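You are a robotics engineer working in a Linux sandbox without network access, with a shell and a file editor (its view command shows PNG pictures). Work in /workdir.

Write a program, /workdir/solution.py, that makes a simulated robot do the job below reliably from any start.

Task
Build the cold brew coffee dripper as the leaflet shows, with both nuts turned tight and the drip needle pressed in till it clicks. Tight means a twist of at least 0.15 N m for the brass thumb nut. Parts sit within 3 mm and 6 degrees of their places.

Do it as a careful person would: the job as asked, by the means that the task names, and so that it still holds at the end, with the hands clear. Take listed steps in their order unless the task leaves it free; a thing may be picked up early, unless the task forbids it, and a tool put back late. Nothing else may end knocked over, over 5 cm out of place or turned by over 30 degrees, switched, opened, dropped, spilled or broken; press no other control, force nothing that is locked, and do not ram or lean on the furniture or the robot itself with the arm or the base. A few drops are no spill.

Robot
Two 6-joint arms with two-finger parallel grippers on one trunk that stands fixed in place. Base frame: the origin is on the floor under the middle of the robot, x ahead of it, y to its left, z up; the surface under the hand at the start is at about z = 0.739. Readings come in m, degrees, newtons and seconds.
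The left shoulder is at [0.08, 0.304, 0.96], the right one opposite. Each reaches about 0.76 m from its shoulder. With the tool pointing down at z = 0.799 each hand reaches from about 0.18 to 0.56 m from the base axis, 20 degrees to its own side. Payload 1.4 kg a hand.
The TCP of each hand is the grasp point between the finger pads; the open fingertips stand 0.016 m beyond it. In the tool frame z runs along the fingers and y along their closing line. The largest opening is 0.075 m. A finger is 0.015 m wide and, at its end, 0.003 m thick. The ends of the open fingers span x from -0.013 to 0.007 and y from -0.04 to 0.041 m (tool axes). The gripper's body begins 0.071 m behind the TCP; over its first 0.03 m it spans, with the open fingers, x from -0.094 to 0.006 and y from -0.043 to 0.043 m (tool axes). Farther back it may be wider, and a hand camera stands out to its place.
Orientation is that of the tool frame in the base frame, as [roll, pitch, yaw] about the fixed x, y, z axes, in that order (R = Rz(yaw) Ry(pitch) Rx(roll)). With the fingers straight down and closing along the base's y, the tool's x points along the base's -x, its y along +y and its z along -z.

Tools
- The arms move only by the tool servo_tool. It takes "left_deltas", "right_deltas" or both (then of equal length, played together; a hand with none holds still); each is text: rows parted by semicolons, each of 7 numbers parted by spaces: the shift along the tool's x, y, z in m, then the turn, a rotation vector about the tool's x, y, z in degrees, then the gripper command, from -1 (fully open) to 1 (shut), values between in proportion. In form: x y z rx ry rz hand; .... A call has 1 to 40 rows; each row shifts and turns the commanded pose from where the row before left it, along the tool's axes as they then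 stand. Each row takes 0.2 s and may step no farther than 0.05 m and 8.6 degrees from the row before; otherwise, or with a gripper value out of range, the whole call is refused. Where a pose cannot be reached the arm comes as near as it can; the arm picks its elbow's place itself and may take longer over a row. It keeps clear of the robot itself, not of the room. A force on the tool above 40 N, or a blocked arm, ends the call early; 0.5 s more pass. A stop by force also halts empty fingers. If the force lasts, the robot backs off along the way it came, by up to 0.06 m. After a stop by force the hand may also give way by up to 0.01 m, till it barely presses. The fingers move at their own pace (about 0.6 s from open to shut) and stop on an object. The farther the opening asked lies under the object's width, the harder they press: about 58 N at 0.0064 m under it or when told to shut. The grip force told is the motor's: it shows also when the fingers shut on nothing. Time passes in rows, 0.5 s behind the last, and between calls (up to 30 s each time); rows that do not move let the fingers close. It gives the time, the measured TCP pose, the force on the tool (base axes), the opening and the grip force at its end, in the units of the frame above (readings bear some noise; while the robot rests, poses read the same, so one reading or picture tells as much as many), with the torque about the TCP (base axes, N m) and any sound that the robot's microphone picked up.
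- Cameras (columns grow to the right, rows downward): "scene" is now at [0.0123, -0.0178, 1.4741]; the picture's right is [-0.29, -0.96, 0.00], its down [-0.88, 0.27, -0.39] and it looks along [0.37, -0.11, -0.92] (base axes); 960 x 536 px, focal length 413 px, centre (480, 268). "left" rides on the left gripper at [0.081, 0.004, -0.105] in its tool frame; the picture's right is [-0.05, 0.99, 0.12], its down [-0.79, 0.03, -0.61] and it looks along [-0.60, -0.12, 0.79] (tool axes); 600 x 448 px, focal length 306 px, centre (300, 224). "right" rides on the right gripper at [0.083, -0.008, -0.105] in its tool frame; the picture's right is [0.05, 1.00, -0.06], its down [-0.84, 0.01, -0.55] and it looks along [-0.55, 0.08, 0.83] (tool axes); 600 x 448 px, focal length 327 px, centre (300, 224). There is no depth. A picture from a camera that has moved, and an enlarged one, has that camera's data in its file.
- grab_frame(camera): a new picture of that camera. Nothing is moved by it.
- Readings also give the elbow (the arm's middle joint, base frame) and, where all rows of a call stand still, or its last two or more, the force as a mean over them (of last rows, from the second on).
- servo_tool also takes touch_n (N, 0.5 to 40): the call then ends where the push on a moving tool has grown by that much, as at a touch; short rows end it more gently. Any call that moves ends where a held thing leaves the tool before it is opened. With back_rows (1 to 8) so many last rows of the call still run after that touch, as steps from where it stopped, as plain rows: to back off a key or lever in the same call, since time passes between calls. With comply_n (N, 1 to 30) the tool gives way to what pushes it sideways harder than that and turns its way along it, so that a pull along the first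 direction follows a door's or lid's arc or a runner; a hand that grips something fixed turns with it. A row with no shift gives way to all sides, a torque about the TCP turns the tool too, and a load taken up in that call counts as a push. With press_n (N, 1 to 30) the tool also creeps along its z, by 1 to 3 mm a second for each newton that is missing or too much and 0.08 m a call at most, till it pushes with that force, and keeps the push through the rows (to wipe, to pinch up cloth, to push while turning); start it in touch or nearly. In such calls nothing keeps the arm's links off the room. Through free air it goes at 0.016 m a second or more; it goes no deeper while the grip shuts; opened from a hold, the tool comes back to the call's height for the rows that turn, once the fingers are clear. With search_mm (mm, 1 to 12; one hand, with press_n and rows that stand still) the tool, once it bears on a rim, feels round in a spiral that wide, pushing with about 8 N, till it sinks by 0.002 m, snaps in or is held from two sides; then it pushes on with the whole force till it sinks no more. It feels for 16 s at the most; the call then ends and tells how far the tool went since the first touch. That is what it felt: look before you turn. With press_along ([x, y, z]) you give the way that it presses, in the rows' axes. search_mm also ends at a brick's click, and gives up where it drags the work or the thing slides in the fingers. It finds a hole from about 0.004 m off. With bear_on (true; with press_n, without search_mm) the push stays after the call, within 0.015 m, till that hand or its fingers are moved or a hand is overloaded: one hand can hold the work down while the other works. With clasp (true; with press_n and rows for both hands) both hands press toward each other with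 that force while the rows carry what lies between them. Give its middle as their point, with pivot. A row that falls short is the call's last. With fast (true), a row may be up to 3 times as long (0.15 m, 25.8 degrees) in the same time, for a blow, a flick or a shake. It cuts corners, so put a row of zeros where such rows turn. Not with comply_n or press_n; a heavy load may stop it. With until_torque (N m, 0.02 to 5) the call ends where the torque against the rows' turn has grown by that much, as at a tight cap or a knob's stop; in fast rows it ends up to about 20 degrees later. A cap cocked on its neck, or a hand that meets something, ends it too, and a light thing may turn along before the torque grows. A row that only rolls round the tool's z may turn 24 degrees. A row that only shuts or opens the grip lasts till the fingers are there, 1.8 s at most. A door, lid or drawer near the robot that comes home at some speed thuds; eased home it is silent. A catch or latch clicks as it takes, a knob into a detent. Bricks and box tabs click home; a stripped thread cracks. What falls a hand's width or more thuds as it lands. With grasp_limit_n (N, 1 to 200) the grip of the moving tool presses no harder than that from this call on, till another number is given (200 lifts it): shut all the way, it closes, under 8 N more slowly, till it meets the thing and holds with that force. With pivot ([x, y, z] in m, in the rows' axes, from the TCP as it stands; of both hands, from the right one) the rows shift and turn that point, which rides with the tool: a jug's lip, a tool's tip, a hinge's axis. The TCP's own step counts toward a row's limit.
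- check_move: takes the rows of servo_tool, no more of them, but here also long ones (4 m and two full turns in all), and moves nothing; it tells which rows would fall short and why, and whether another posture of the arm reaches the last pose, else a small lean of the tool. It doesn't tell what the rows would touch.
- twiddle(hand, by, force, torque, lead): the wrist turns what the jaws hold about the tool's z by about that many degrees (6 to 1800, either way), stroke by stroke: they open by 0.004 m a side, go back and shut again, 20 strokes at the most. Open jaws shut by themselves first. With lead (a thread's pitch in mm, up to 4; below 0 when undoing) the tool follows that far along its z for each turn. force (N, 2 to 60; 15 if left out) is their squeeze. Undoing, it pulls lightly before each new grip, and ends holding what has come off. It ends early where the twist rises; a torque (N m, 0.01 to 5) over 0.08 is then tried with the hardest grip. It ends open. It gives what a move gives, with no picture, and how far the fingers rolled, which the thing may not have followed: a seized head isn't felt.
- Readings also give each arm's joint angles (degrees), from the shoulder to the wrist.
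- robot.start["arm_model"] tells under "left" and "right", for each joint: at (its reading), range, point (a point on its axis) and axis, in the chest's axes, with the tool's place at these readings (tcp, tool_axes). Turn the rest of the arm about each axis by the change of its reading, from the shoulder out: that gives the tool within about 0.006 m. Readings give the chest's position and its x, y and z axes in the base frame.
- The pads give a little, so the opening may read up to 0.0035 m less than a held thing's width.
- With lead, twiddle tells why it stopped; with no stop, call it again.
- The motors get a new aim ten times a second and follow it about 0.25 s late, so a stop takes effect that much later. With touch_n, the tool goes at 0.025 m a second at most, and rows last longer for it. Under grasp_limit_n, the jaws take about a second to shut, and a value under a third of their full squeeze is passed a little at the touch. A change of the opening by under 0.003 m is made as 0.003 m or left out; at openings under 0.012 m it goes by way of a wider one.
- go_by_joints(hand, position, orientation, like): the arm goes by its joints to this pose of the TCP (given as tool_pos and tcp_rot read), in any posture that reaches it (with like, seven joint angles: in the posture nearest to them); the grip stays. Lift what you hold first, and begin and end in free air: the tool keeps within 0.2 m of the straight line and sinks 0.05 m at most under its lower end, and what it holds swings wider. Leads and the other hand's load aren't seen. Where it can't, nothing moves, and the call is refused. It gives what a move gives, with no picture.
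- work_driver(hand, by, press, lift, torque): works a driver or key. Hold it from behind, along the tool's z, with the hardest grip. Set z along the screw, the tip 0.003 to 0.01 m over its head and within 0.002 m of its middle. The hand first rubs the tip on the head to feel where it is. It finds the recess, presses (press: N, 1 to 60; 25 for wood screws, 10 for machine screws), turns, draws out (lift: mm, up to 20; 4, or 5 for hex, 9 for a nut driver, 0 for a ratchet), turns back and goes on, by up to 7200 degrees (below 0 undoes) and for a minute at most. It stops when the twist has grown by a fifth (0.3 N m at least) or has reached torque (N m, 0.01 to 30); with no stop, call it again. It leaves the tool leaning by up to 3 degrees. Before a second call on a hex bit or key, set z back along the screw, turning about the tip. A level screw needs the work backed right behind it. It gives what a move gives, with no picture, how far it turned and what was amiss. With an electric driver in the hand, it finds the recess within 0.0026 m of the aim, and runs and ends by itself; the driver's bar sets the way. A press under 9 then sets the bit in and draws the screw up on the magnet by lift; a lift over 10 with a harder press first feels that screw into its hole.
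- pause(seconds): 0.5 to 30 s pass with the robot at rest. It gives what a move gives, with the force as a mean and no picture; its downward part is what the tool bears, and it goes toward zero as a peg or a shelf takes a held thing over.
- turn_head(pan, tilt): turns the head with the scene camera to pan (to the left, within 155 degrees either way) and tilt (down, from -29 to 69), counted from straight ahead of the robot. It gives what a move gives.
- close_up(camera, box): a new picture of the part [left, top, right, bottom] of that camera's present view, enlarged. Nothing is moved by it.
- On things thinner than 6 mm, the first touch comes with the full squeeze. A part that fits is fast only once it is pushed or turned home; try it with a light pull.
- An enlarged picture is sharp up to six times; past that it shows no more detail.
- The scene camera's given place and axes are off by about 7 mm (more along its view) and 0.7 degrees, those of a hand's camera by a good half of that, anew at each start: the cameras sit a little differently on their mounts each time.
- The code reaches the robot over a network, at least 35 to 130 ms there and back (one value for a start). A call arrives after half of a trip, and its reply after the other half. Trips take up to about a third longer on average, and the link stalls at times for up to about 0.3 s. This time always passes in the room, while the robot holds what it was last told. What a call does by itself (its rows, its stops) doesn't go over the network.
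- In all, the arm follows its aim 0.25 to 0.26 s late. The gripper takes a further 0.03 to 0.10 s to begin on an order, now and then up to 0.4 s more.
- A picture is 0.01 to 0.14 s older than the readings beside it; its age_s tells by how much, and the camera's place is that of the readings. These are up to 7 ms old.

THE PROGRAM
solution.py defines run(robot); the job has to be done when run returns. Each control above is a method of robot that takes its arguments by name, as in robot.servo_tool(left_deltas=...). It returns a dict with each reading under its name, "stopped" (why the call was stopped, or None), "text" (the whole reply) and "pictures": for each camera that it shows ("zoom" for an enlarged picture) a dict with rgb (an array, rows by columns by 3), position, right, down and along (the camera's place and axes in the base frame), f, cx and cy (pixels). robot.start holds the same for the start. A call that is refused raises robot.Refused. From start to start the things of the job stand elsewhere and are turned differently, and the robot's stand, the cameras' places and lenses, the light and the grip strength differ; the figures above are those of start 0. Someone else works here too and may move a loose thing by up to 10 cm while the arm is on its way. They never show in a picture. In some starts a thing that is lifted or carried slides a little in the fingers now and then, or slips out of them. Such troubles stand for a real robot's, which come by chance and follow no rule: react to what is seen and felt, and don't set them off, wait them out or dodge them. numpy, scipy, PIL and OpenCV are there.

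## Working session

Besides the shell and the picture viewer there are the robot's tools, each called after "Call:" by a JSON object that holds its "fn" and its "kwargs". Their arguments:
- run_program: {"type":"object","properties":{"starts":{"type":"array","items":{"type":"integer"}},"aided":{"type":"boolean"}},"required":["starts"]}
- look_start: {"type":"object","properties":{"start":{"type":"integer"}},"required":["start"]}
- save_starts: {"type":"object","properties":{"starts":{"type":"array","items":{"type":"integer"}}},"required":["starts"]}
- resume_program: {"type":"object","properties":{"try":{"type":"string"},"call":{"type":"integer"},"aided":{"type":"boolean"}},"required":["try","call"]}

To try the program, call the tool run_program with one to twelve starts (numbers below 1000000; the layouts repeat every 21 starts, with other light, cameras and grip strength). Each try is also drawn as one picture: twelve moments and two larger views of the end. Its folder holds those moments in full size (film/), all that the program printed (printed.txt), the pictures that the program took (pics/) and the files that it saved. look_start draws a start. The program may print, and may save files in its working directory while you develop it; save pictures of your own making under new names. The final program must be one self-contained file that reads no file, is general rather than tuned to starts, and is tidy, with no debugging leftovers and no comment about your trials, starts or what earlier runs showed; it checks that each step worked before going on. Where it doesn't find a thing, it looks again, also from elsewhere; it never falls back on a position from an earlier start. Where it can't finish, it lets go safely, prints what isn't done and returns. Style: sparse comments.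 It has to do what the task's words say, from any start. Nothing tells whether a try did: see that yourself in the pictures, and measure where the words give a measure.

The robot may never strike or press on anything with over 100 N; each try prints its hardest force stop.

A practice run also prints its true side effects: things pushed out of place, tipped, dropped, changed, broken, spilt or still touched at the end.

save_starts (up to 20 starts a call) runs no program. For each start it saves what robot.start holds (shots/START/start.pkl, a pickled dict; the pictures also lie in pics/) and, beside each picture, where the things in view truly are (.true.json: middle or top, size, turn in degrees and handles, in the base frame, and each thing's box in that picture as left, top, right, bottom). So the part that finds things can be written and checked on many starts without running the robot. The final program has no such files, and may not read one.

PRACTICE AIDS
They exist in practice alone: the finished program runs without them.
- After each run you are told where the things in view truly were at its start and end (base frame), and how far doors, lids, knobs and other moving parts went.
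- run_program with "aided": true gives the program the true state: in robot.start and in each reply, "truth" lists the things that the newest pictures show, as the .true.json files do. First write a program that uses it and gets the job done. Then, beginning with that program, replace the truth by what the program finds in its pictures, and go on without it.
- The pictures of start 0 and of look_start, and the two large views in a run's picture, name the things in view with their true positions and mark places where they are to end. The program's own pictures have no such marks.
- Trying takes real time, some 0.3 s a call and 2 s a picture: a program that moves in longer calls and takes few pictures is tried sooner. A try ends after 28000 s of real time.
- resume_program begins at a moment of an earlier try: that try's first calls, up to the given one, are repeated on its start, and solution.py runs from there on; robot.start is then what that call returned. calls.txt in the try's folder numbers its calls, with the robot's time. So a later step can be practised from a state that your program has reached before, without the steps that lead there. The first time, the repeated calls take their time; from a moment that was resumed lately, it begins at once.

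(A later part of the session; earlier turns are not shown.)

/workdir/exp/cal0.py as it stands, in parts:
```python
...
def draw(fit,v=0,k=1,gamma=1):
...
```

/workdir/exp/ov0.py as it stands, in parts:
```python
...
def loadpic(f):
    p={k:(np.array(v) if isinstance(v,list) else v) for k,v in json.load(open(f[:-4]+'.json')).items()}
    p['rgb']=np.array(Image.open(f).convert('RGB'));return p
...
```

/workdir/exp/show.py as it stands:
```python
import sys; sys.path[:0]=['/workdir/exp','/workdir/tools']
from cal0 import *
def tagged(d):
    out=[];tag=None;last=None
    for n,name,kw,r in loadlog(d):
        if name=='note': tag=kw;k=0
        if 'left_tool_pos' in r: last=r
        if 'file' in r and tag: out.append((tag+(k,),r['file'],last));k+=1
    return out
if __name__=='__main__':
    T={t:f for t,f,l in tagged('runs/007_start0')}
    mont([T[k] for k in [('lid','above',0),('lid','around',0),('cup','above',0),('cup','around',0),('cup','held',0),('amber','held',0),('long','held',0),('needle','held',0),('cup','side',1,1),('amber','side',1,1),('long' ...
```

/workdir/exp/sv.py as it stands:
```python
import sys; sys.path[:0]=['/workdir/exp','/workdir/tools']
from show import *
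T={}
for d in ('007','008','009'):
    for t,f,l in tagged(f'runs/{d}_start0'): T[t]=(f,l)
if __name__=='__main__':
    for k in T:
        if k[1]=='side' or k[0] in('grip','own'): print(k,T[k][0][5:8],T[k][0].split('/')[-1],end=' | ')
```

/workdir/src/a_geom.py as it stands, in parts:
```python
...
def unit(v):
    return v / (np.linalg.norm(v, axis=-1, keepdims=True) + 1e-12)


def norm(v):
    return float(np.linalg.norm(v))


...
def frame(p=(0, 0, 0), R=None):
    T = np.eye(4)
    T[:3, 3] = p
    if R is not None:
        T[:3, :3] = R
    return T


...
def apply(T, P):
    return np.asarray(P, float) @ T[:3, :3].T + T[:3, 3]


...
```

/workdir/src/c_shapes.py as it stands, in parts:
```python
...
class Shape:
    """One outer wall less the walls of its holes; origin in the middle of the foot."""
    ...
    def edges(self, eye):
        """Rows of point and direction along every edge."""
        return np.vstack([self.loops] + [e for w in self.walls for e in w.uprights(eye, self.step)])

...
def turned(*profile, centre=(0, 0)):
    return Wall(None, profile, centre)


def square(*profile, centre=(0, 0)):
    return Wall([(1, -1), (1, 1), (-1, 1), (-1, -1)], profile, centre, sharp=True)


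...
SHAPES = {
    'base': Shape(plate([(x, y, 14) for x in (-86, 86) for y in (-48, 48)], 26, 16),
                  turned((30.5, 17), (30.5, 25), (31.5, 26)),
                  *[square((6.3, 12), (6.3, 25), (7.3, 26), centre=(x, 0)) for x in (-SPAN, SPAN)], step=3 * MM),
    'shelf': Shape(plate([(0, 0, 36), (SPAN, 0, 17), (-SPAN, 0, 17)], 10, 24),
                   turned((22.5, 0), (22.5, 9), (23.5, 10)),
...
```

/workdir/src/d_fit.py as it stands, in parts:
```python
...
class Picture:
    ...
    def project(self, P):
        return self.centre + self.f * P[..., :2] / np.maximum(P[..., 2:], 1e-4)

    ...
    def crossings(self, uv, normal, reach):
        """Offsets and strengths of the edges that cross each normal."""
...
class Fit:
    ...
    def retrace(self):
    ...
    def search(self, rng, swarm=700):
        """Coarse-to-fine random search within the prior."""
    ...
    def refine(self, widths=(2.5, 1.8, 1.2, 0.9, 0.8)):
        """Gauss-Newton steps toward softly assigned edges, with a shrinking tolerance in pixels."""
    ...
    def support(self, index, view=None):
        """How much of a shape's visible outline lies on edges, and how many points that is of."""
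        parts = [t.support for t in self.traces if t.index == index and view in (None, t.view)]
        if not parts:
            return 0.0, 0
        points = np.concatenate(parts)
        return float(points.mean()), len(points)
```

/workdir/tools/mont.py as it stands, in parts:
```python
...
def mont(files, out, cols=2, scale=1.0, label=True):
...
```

View /workdir/pics/a.png

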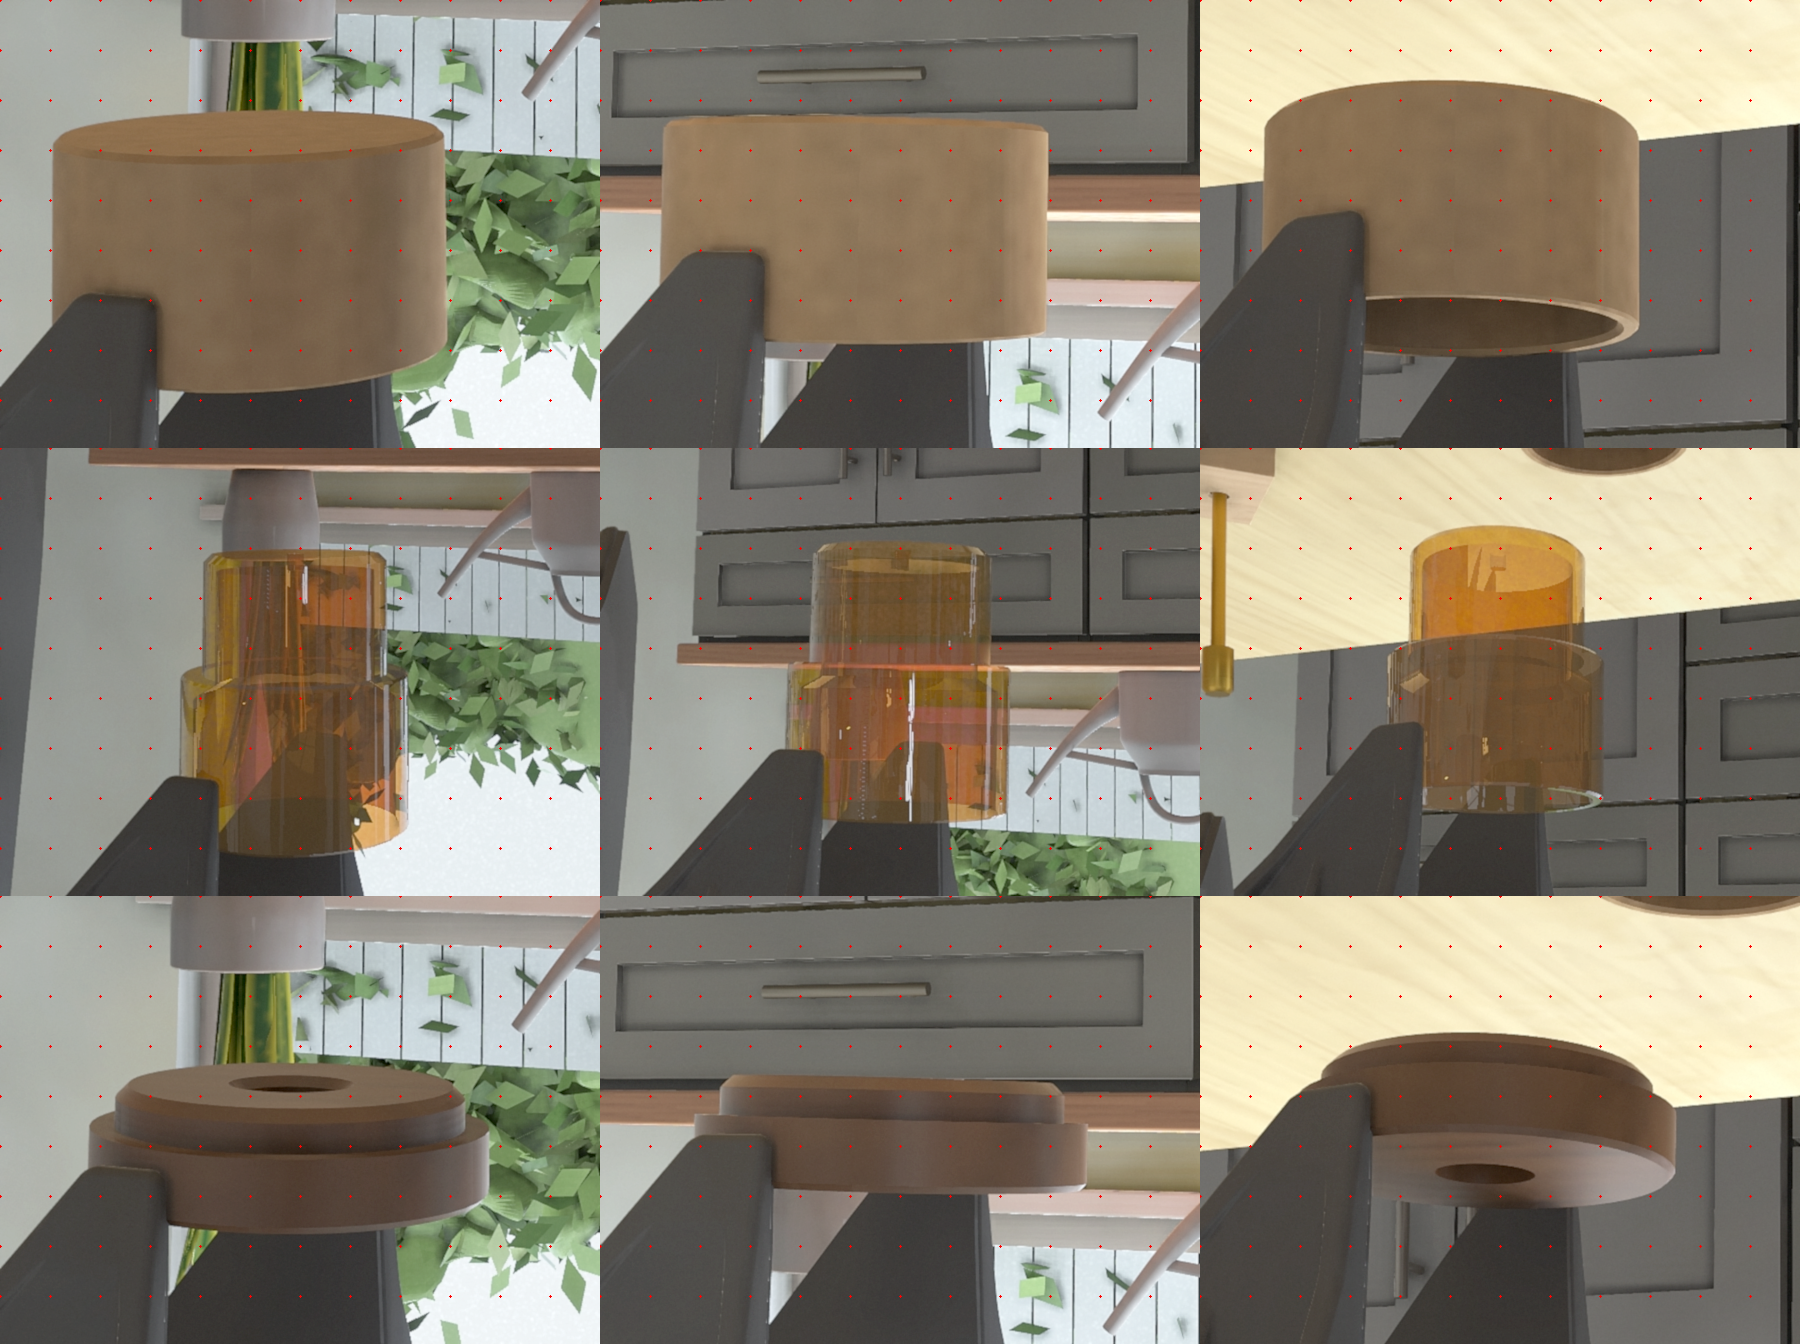

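View /workdir/pics/b.png

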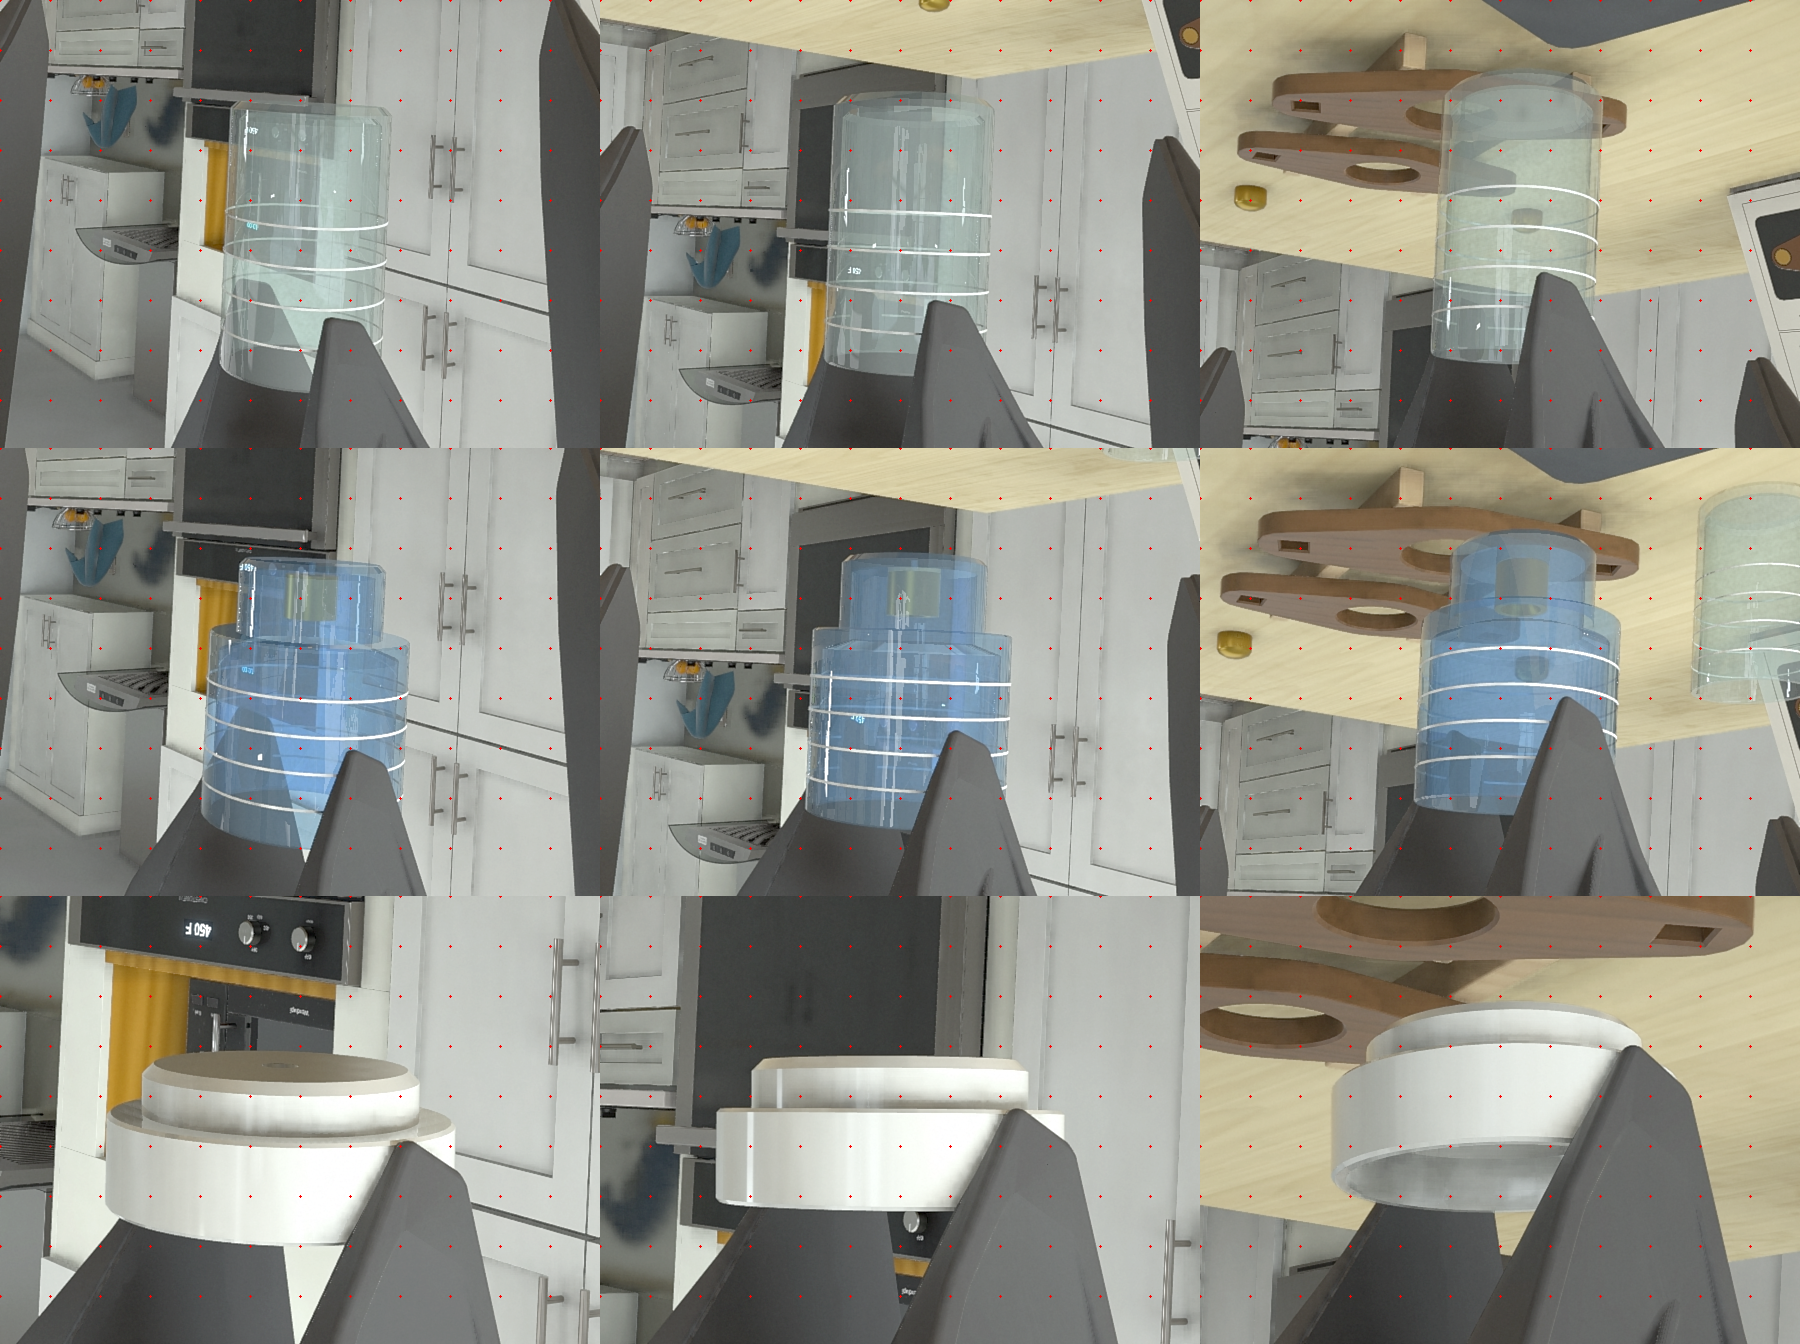

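View /workdir/pics/c.png

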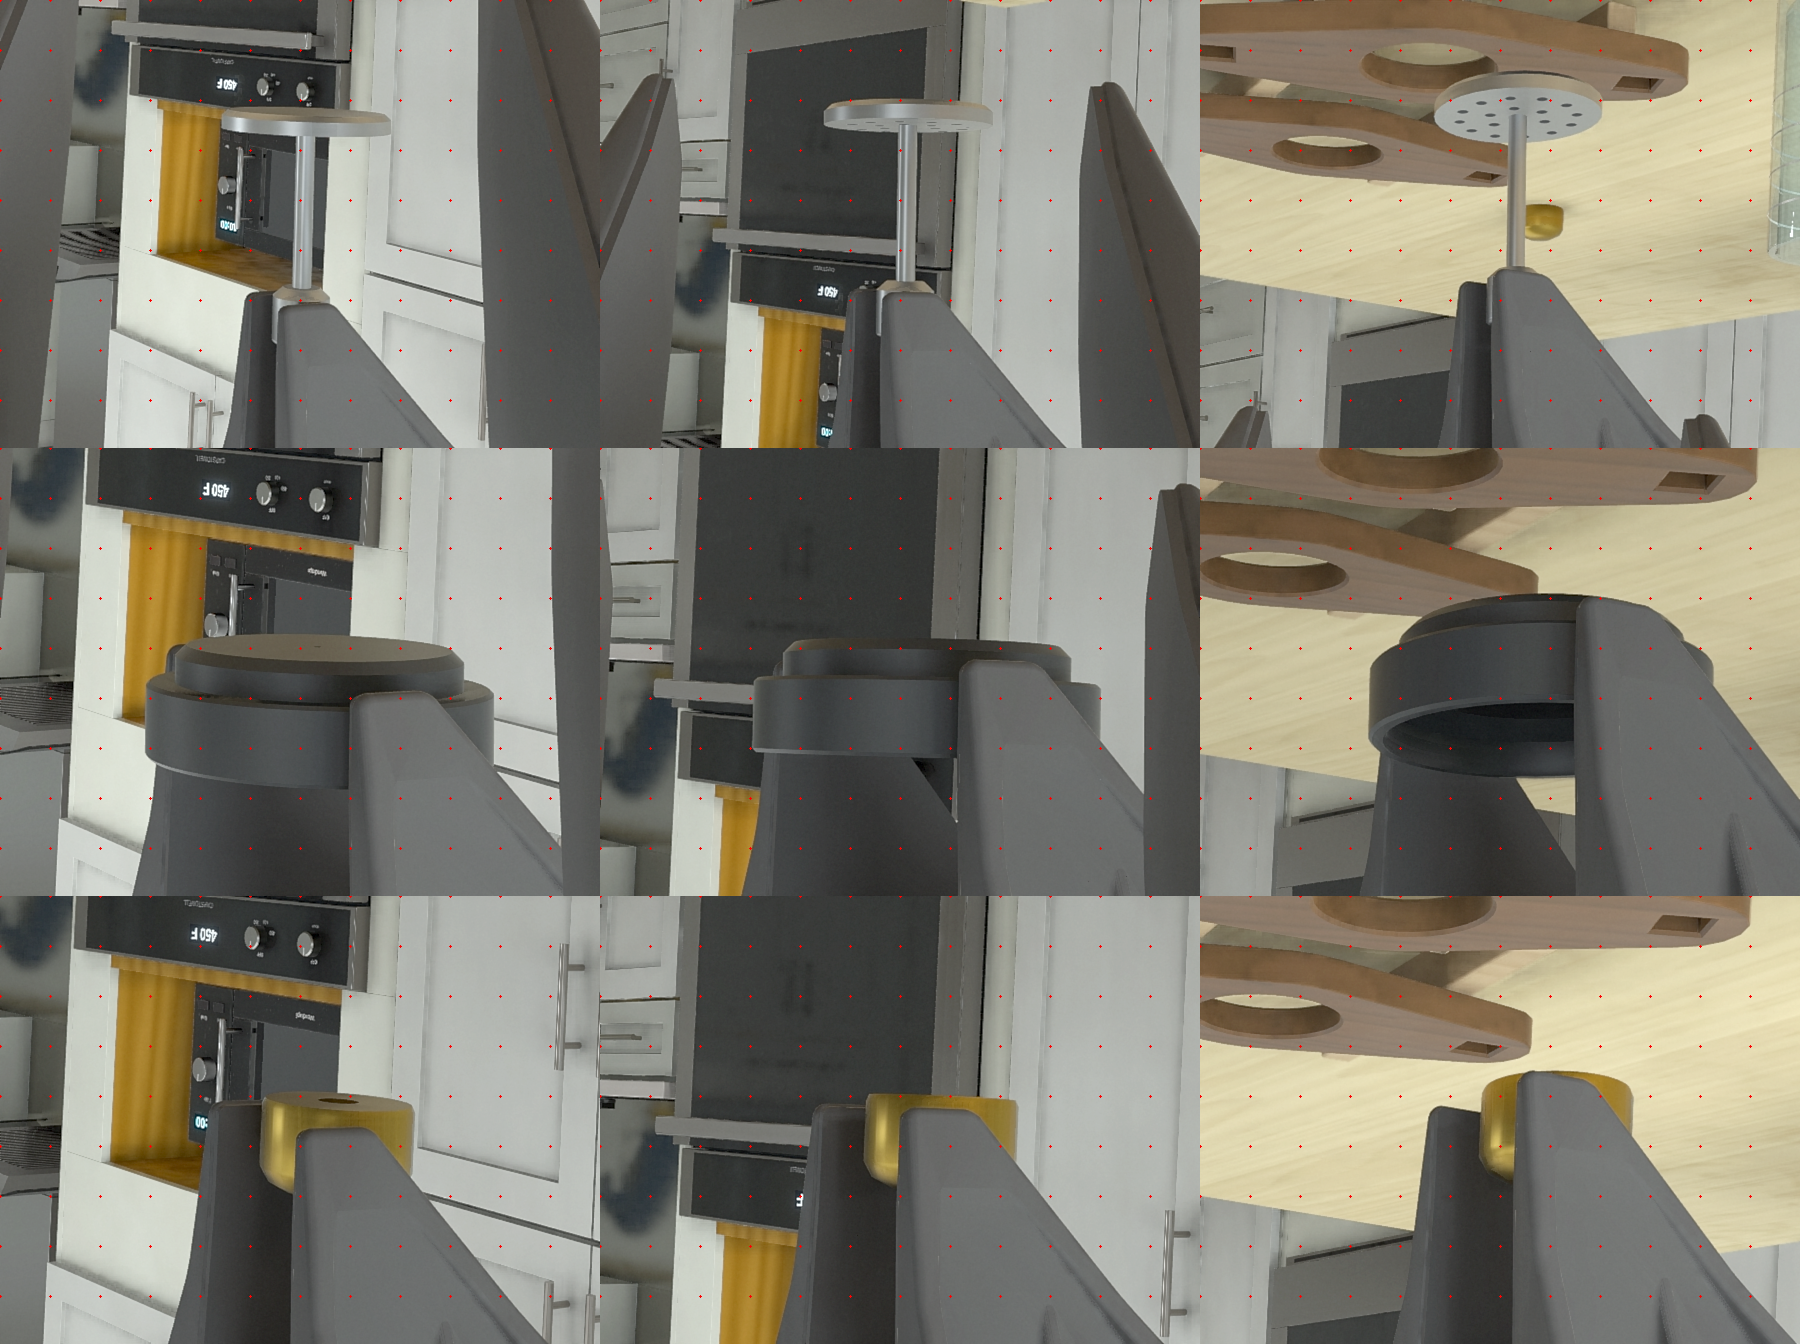

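View /workdir/pics/d.png

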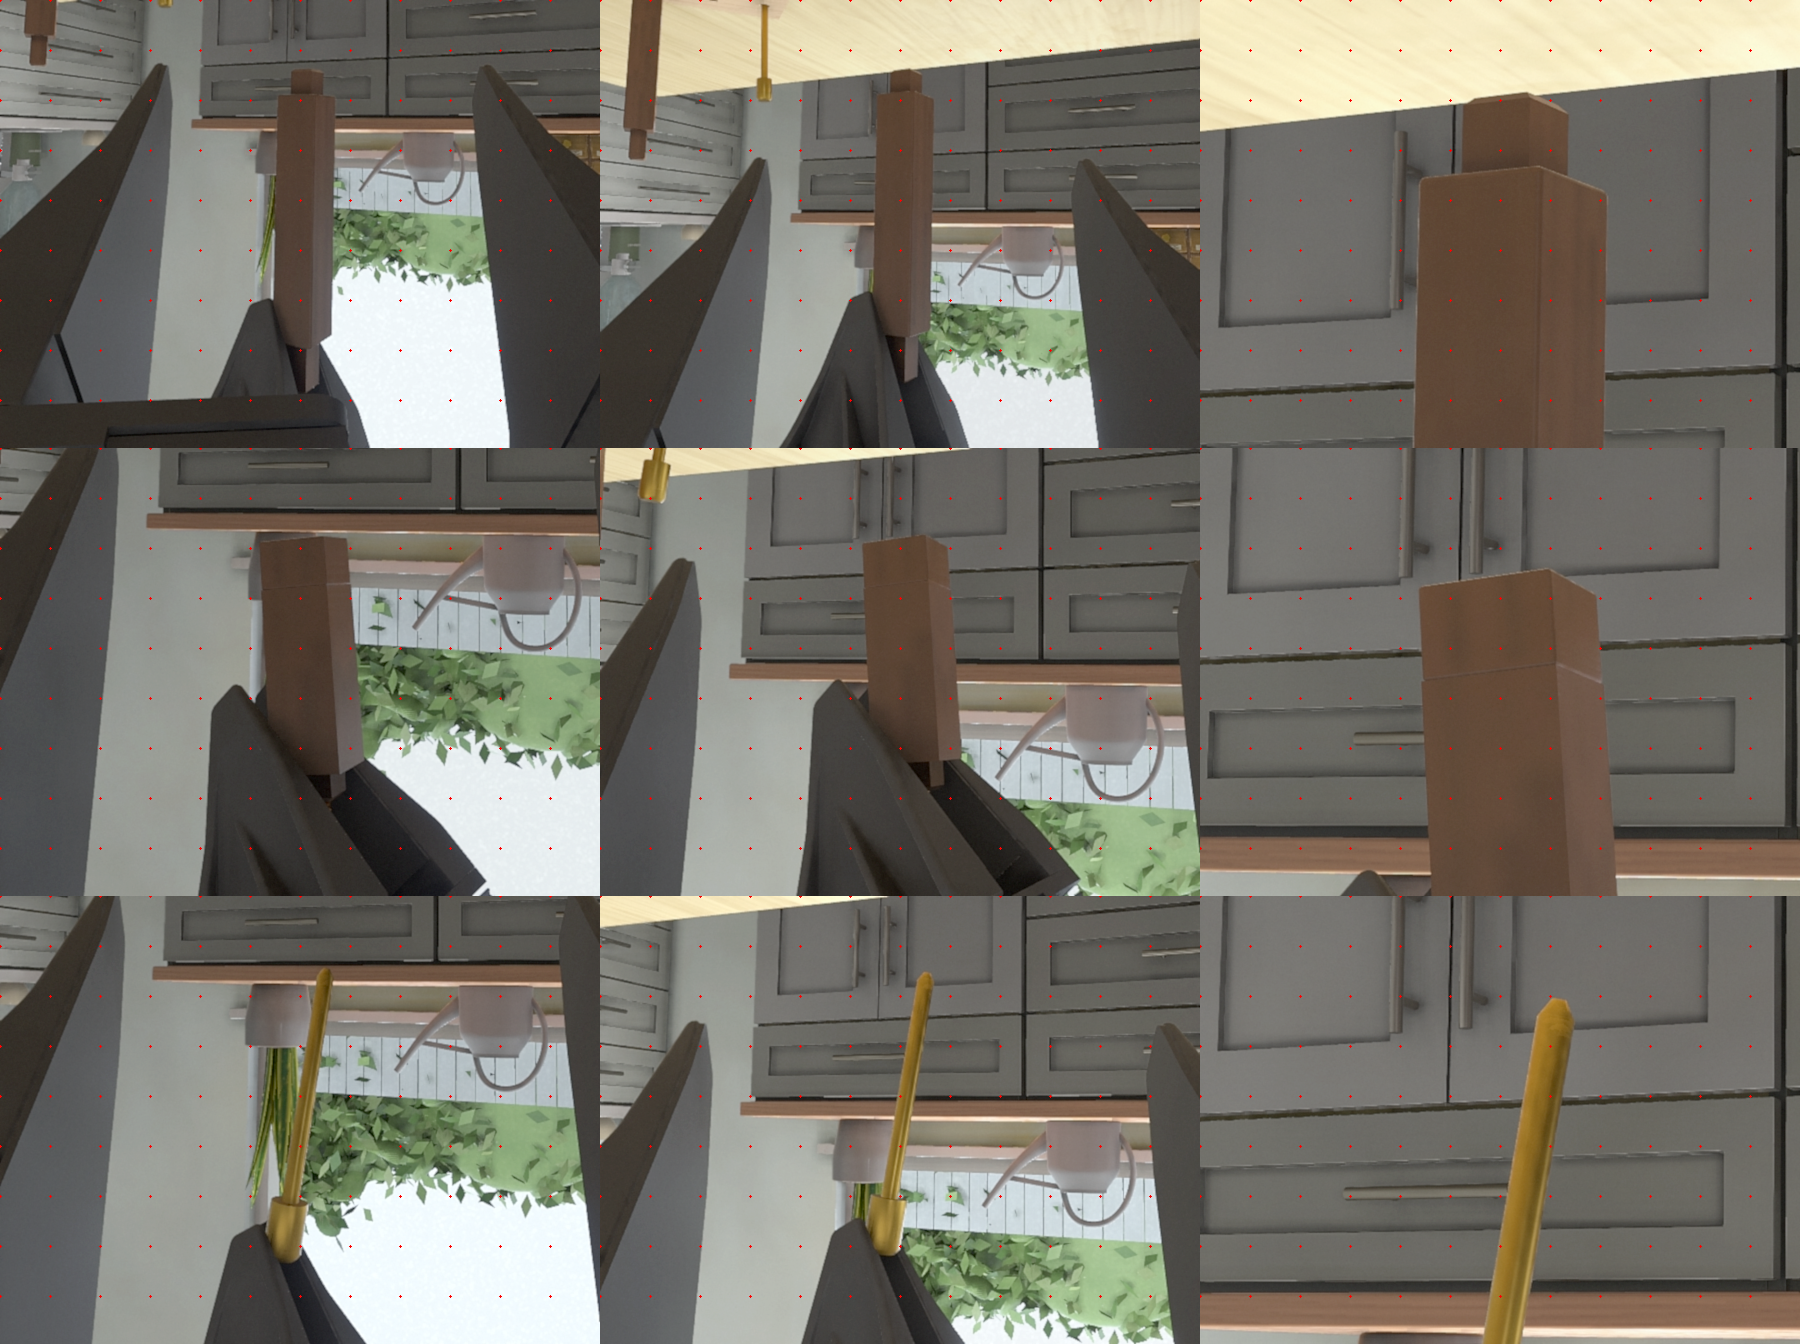

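```bash
cd /workdir && python - <<'E'
import re
s=open('src/c_shapes.py').read()
s=s[:s.rindex('}')]+'''    'cup': Shape(turned((29, 0), (30, 1), (30, 32)), turned((26.5, 4), (26.5, 30.5), (28, 32))),
    'beaker': Shape(turned((24, 0), (26, 2), (26, 85)), turned((23, 4), (23, 85)),
                    clear=True, rings=[(26, z) for z in (35, 47, 59, 71)]),
    'funnel': Shape(turned((20.4, 0), (22.4, 2), (22.4, 8), (28, 8), (28, 23)), turned((19, 12), (25, 20), (26, 23))),
    'long': Shape(square((5, 0), (6, 1), (6, 13), (11, 13), (11, 133), (6, 133), (6, 154), (5, 155))),
    'amber': Shape(turned((20, 0), (22, 2), (22, 28), (27, 28), (27, 63)),
                   turned((18.7, 4), (18.7, 31), (24, 34), (24, 63)), clear=True),
    'filter': Shape(turned((17, 0), (18, 1), (18, 4), (2, 4), (2, 37), (6, 39), (6, 48), (4, 50))),
    'dish': Shape(turned((22, 0), (23.4, 1.5), (23.4, 6), (28, 6), (28, 18)), turned((25.5, 9), (25.5, 18))),
    'short': Shape(square((11, 0), (11, 70), (6, 70), (6, 79), (2.5, 79), (2.5, 90))),
    'nut': Shape(turned((12.5, 0), (12.5, 12), (9, 16))),
    'flask': Shape(turned((20, 0), (22, 2), (22, 22), (30, 22), (30, 77)),
                   turned((19, 3), (19, 25), (27, 28), (27, 77)),
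                   clear=True, rings=[(30, z) for z in (35.5, 46, 56.5, 67)]),
    'needle': Shape(turned((1, 0), (2.5, 2.5), (2.5, 80), (6.5, 80), (6.5, 98), (4.5, 100))),
    'lid': Shape(turned((25, 0), (26.4, 1.5), (26.4, 6), (30, 6), (30, 15), (29, 16)), turned((9, 0), (7.7, 1.3), (7.7, 16))),
}
'''
open('src/c_shapes.py','w').write(s)
E
cat > exp/prof.py <<'E'
from sv import *
import c_shapes
s0=.935
# name: per view (u,v of foot centre, u,v of top centre) in the view, width px of widest
V={'cup':[(248,135,250,350,393),(256,122,254,330,385),(252,128,251,322,373)],
'amber':[(295,107,294,378,228),(302,105,298,365,221),(298,104,294,345,215)],
'lid':[(290,188,290,298,400),(291,182,290,286,392),(287,172,285,275,385)],
'beaker':[(312,103,299,365,163),(314,105,305,365,162),(324,97,311,350,160)],
'flask':[(313,114,302,372,201),(314,114,305,368,200),(325,112,314,352,200)],
'funnel':[(281,170,279,310,350),(290,162,289,303,347),(305,142,306,276,345)],
'filter':[(307,112,300,345,169),(308,106,303,338,169),(318,100,314,325,167)],
'dish':[(320,199,320,310,348),(328,194,325,304,348),(343,185,340,292,343)],
'nut':[(338,204,335,300,153),(341,200,339,296,154),(357,195,354,290,153)],
'long':[(306,71,303,388,0),(306,72,302,380,0)],
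'short':[(303,92,322,380,0),(305,93,323,372,0)],
'needle':[(325,72,283,364,0),(327,76,284,358,0)]}
rng=np.random.default_rng(0)
def init(name,pic,v):
    sh=SHAPES[name];H=sh.height*s0
    a,b=pic.ray(v[:2]),pic.ray(v[2:4])
    up=pic.told[:3,:3].T@UP
    d=pic.f*2*sh.radius*s0/v[4] if v[4] else H/norm(a-b)
    n=unit(np.cross(a,b));up=unit(up-n*(up@n))
    mid=(a+b)/2*d
    x=unit(np.cross(up,[0,0,1.]));return frame(mid-up*H/2,np.c_[x,np.cross(up,x),up])
def fits(name):
    out=[]
    for k,v in enumerate(V[name]):
        pic=Picture(loadpic(T[(name,'side',k,0)][0]));A0_=init(name,pic,v)
        sq=not SHAPES[name].outer.round
        sig=np.r_[.001,.004,.001,3*DEG,1*DEG,8*DEG*sq]
        best=None
        for y in (range(0,90,15) if sq else [0]):
            A=A0_@frame(R=rz(y*DEG))
            f=Fit([(pic,[SHAPES[name]],[0])],lambda x,A=A:[[A@tw(x*sig)@Sc(s0)]],6).search(rng).refine((4,3,2.5,2));f.retrace();f.refine((2,1.5,1.5))
            if best is None or f.support(0)[0]>best.support(0)[0]: best=f
        out.append(best)
    return out
def loops(F,s=s0,width=2.5):
    acc={}
    for f in F:
      for t in f.traces:
        A=f.model(f.x)[t.view][t.index]
        off,st=t.picture.crossings(t.uv,t.normal,10)
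        near=st*np.exp(-.5*(off/width)**2);k=near.argmax(1);aim=off[np.arange(len(k)),k];w=near.max(1)
        P=t.edges[:,:3];sq=f.views[t.view][1][t.index].outer.sharp
        r=np.abs(P[:,:2]).max(1) if sq else np.hypot(P[:,0],P[:,1])
        dr=np.c_[P[:,:2]/r[:,None],0*r]
        J=np.stack([np.sum((t.picture.project(apply(A,P+d*MM))-t.uv)*t.normal,1) for d in (dr,UP)],1)
        for p,rr,e,j,a,ww in zip(P,r,t.edges,J,aim,w):
            key=(round(rr*1000+.02,1),'up' if abs(e[5])>.1 else round(p[2]*1000,1))
            acc.setdefault(key,[]).append((*j,a,ww))
    for key,L in acc.items():
        L=np.array(L);w=L[:,3]
        if len(L)<8: continue
        H=L[:,:2].T@(w[:,None]*L[:,:2])+np.diag([3,3+1e6*(key[1]=='up')]);d=np.linalg.solve(H,L[:,:2].T@(w*L[:,2]))
        print('  (%s,%s)%+.1f%+.1f w%.2f'%(*key,*d,w.mean()),end='')
    print()
if __name__=='__main__':
    ims=[]
    for name in sys.argv[1:]:
        F=fits(name);print(name,['%.2f'%f.support(0)[0] for f in F]);loops(F)
        ims+=[draw(f,0,1.5,.7)[70:620,100:800] for f in F[-1:]]
    mont(ims,'pics/a.png',3,.8)
E
python exp/prof.py cup amber lid beaker flask funnel filter dish nut long short needle
```

```text
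cup ['0.81', '0.73', '0.53']
  (29.0,0.0)+0.0+0.0 w0.94  (30.0,1.0)+0.1+0.0 w0.79  (30.0,32.0)-0.1-0.0 w0.62  (30.0,up)+0.0+0.0 w0.86  (26.5,30.5)+0.0+0.4 w0.38  (28.0,32.0)-0.4+0.0 w0.63
amber ['0.58', '0.61', '0.53']
  (20.0,0.0)+0.1-0.0 w0.77  (22.0,2.0)+0.3-0.1 w0.61  (22.0,28.0)-0.0-0.0 w0.77  (27.0,28.0)-0.2+0.0 w0.78  (27.0,63.0)-0.2+0.0 w0.62  (18.7,4.0)+0.2+0.0 w0.81  (18.7,31.0)+0.1+0.0 w0.62  (24.0,34.0)-0.0-0.0 w0.65  (24.0,63.0)+0.3+0.1 w0.62  (22.0,up)-0.1-0.0 w0.94  (27.0,up)-0.1+0.0 w0.74  (18.7,up)+0.1-0.0 w0.81  (24.0,up)+0.0-0.0 w0.69
lid ['0.70', '0.68', '0.64']
  (25.0,0.0)-0.2-0.0 w0.92  (26.4,1.5)-0.0+0.2 w0.77  (26.4,6.0)-0.0-0.0 w0.91  (30.0,6.0)+0.1-0.1 w0.86  (30.0,15.0)+0.1-0.0 w0.58  (29.0,16.0)+0.1-0.0 w0.67  (9.0,0.0)+0.2-0.1 w0.92  (7.7,1.3)+0.0+0.1 w0.90  (26.4,up)+0.0-0.0 w0.93  (30.0,up)+0.1-0.0 w0.68  (7.7,16.0)+0.1-0.0 w0.97
beaker ['0.57', '0.53', '0.47']
  (24.0,0.0)+0.3-0.2 w0.64  (26.0,2.0)+0.3+0.1 w0.62  (26.0,85.0)-0.6-0.3 w0.44  (23.0,4.0)-0.1-0.1 w0.59  (23.0,85.0)+0.2-0.2 w0.48  (26.0,35.0)+0.0+0.1 w0.88  (26.0,47.0)+0.1+0.1 w0.84  (26.0,59.0)+0.1+0.2 w0.82  (26.0,71.0)+0.0+0.2 w0.65  (26.0,up)+0.1+0.0 w0.87  (23.0,up)+0.0+0.0 w0.78
flask ['0.61', '0.53', '0.51']
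  (20.0,0.0)+0.4+0.0 w0.73  (22.0,2.0)+0.2-0.2 w0.72  (22.0,22.0)+0.2-0.0 w0.72  (30.0,22.0)-0.3-0.1 w0.79  (30.0,77.0)-0.4+0.0 w0.48  (19.0,3.0)-0.2+0.2 w0.53  (19.0,25.0)-0.1-0.0 w0.76  (27.0,28.0)+0.1+0.0 w0.76  (27.0,77.0)+0.6+0.1 w0.47  (30.0,35.5)+0.2+0.3 w0.75  (30.0,46.0)+0.1-0.1 w0.86  (30.0,56.5)-0.1+0.1 w0.70  (30.0,67.0)+0.1-0.1 w0.57  (22.0,up)-0.0+0.0 w0.93  (30.0,up)+0.0-0.0 w0.91  (19.0,up)-0.0+0.0 w0.89  (27.0,up)-0.0+0.0 w0.77
funnel ['0.72', '0.62', '0.45']
  (20.4,0.0)+0.0+0.0 w0.94  (22.4,2.0)+0.0-0.1 w0.88  (22.4,8.0)-0.0+0.1 w0.95  (28.0,8.0)-0.3+0.1 w0.74  (28.0,23.0)-0.2+0.0 w0.59  (22.4,up)-0.1-0.0 w0.91  (28.0,up)+0.1+0.0 w0.61  (19.0,12.0)-0.2-0.0 w0.13  (25.0,20.0)-0.2+0.0 w0.19  (26.0,23.0)+0.0+0.1 w0.50
filter ['0.73', '0.72', '0.72']
  (17.0,0.0)-0.2-0.0 w0.89  (18.0,1.0)-0.0+0.1 w0.89  (18.0,4.0)+0.0-0.1 w0.91  (2.0,37.0)+0.1-0.0 w0.94  (6.0,39.0)+0.1+0.0 w0.87  (6.0,48.0)-0.0+0.2 w0.27  (4.0,50.0)-0.1-0.0 w0.10  (18.0,up)-0.1+0.0 w0.91  (2.0,up)-0.0+0.0 w0.98  (6.0,up)-0.1+0.0 w0.52  (2.0,4.0)-0.1+0.0 w0.82
dish ['0.62', '0.63', '0.47']
  (22.0,0.0)-0.1-0.1 w0.93  (23.4,1.5)+0.2+0.2 w0.74  (23.4,6.0)-0.1+0.0 w0.82  (28.0,6.0)-0.2-0.1 w0.71  (28.0,18.0)-0.2-0.0 w0.52  (23.4,up)-0.0+0.0 w0.94  (28.0,up)+0.1+0.0 w0.81  (25.5,18.0)+0.2+0.0 w0.51  (25.5,9.0)-0.1+0.1 w0.11
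nut ['0.50', '0.49', '0.28']
  (12.5,0.0)-0.3-0.0 w0.86  (12.5,12.0)-0.2-0.0 w0.28  (9.0,16.0)+0.2-0.0 w0.13  (12.5,up)-0.1-0.0 w0.89
long ['0.74', '0.74']
  (5.0,0.0)-0.0-0.1 w0.95  (6.0,1.0)-0.3-0.5 w0.87  (11.0,13.0)+0.1+0.3 w0.90  (11.0,133.0)-0.7+0.0 w0.75  (6.0,154.0)+0.4+0.2 w0.61  (5.0,155.0)+0.4+0.1 w0.72  (6.0,up)+0.0-0.0 w0.83  (11.0,up)-0.2-0.0 w0.87
short ['0.69', '0.68']
  (11.0,0.0)-0.1+0.0 w0.95  (11.0,70.0)+0.2+0.1 w0.72  (6.0,79.0)-0.7-0.2 w0.42  (2.5,90.0)+0.2+0.0 w0.08  (11.0,up)-0.0-0.0 w0.89  (6.0,up)+0.1-0.0 w0.76  (2.5,up)+0.2+0.0 w0.26
needle ['0.64', '0.64']
  (1.0,0.0)+0.1+0.0 w0.95  (2.5,2.5)+0.4-0.1 w0.61  (2.5,80.0)-0.1+0.0 w0.84  (6.5,80.0)-0.4+0.2 w0.87  (6.5,98.0)-0.2-0.0 w0.55  (4.5,100.0)-0.3-0.3 w0.44  (2.5,up)-0.1-0.0 w0.91  (6.5,up)-0.1-0.0 w0.81
```

View /workdir/pics/a.png

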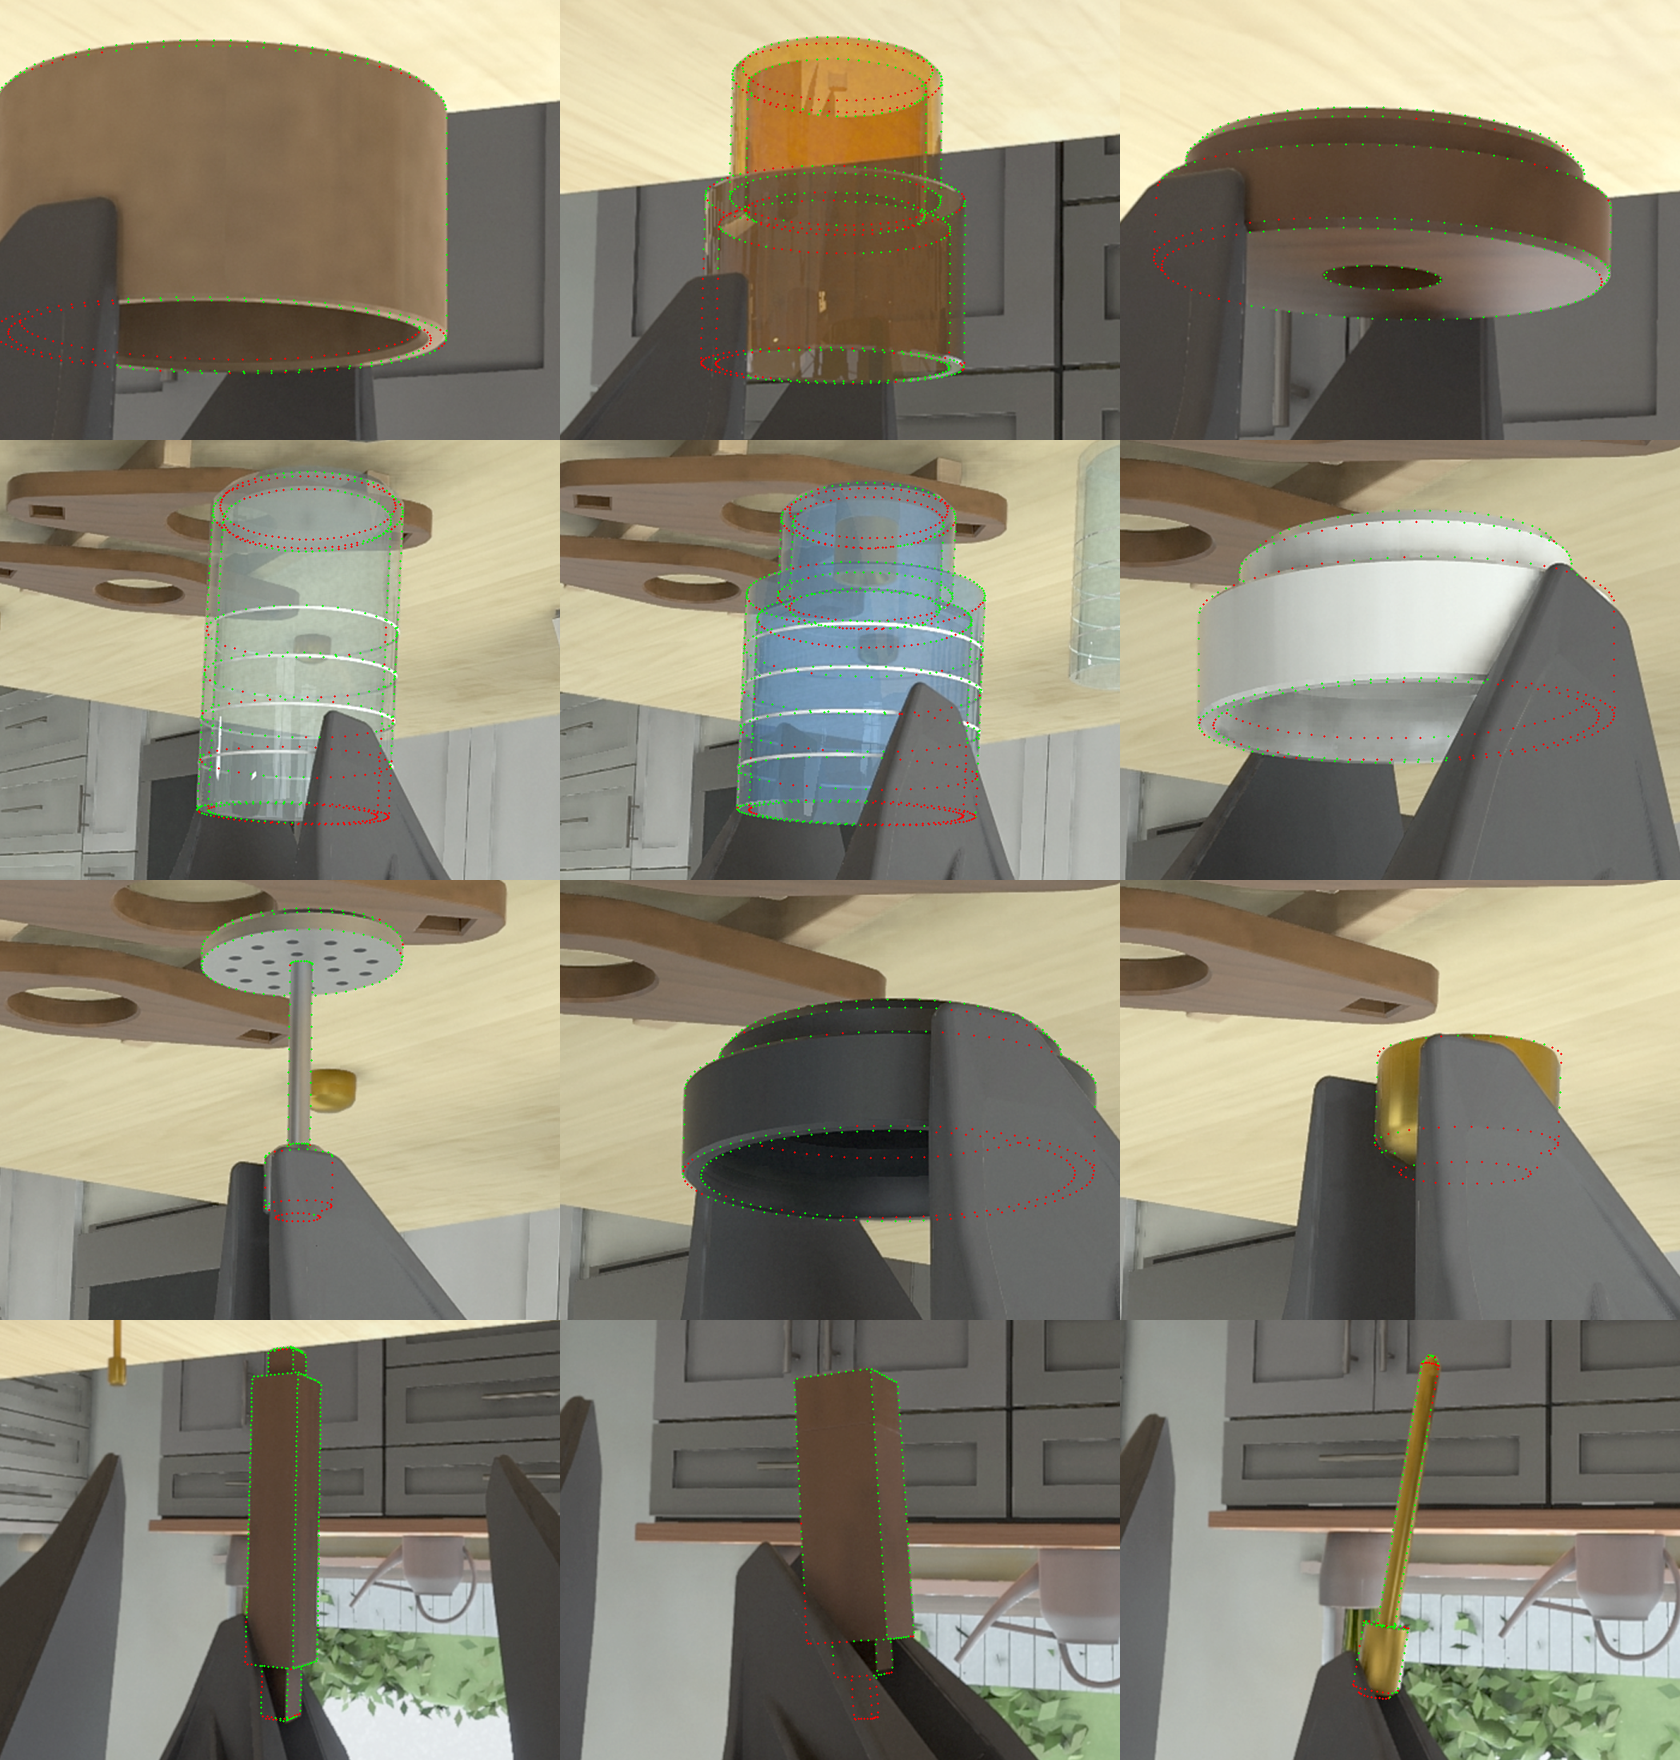

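```bash
cd /workdir && ls runs/004_start0/pics | head -60 | tr '\n' ' '; cat > exp/t.py <<'E'
from sv import *
def g(f,gam=.6):
    im=np.array(Image.open(f).convert('RGB'));return (255*(im/255)**gam).astype('u1').copy()
mont([g(T[('grip',h,k,0)][0]) for h in SIDE for k in range(3)],'pics/a.png',3)
mont([g(T[('own',h,k,0)][0]) for h in SIDE for k in (.075,.025,0)],'pics/b.png',3)
E
python exp/t.py
```

```text
000_left.json 000_left.png 000_right.json 000_right.png 000_scene.json 000_scene.png 002_scene.json 002_scene.png 003_zoom.json 003_zoom.png 004_zoom.json 004_zoom.png 005_zoom.json 005_zoom.png 006_zoom.json 006_zoom.png 008_scene.json 008_scene.png 009_zoom.json 009_zoom.png 010_zoom.json 010_zoom.png 011_zoom.json 011_zoom.png 012_zoom.json 012_zoom.png 013_zoom.json 013_zoom.png 014_zoom.json 014_zoom.png 015_zoom.json 015_zoom.png 016_zoom.json 016_zoom.png 
```

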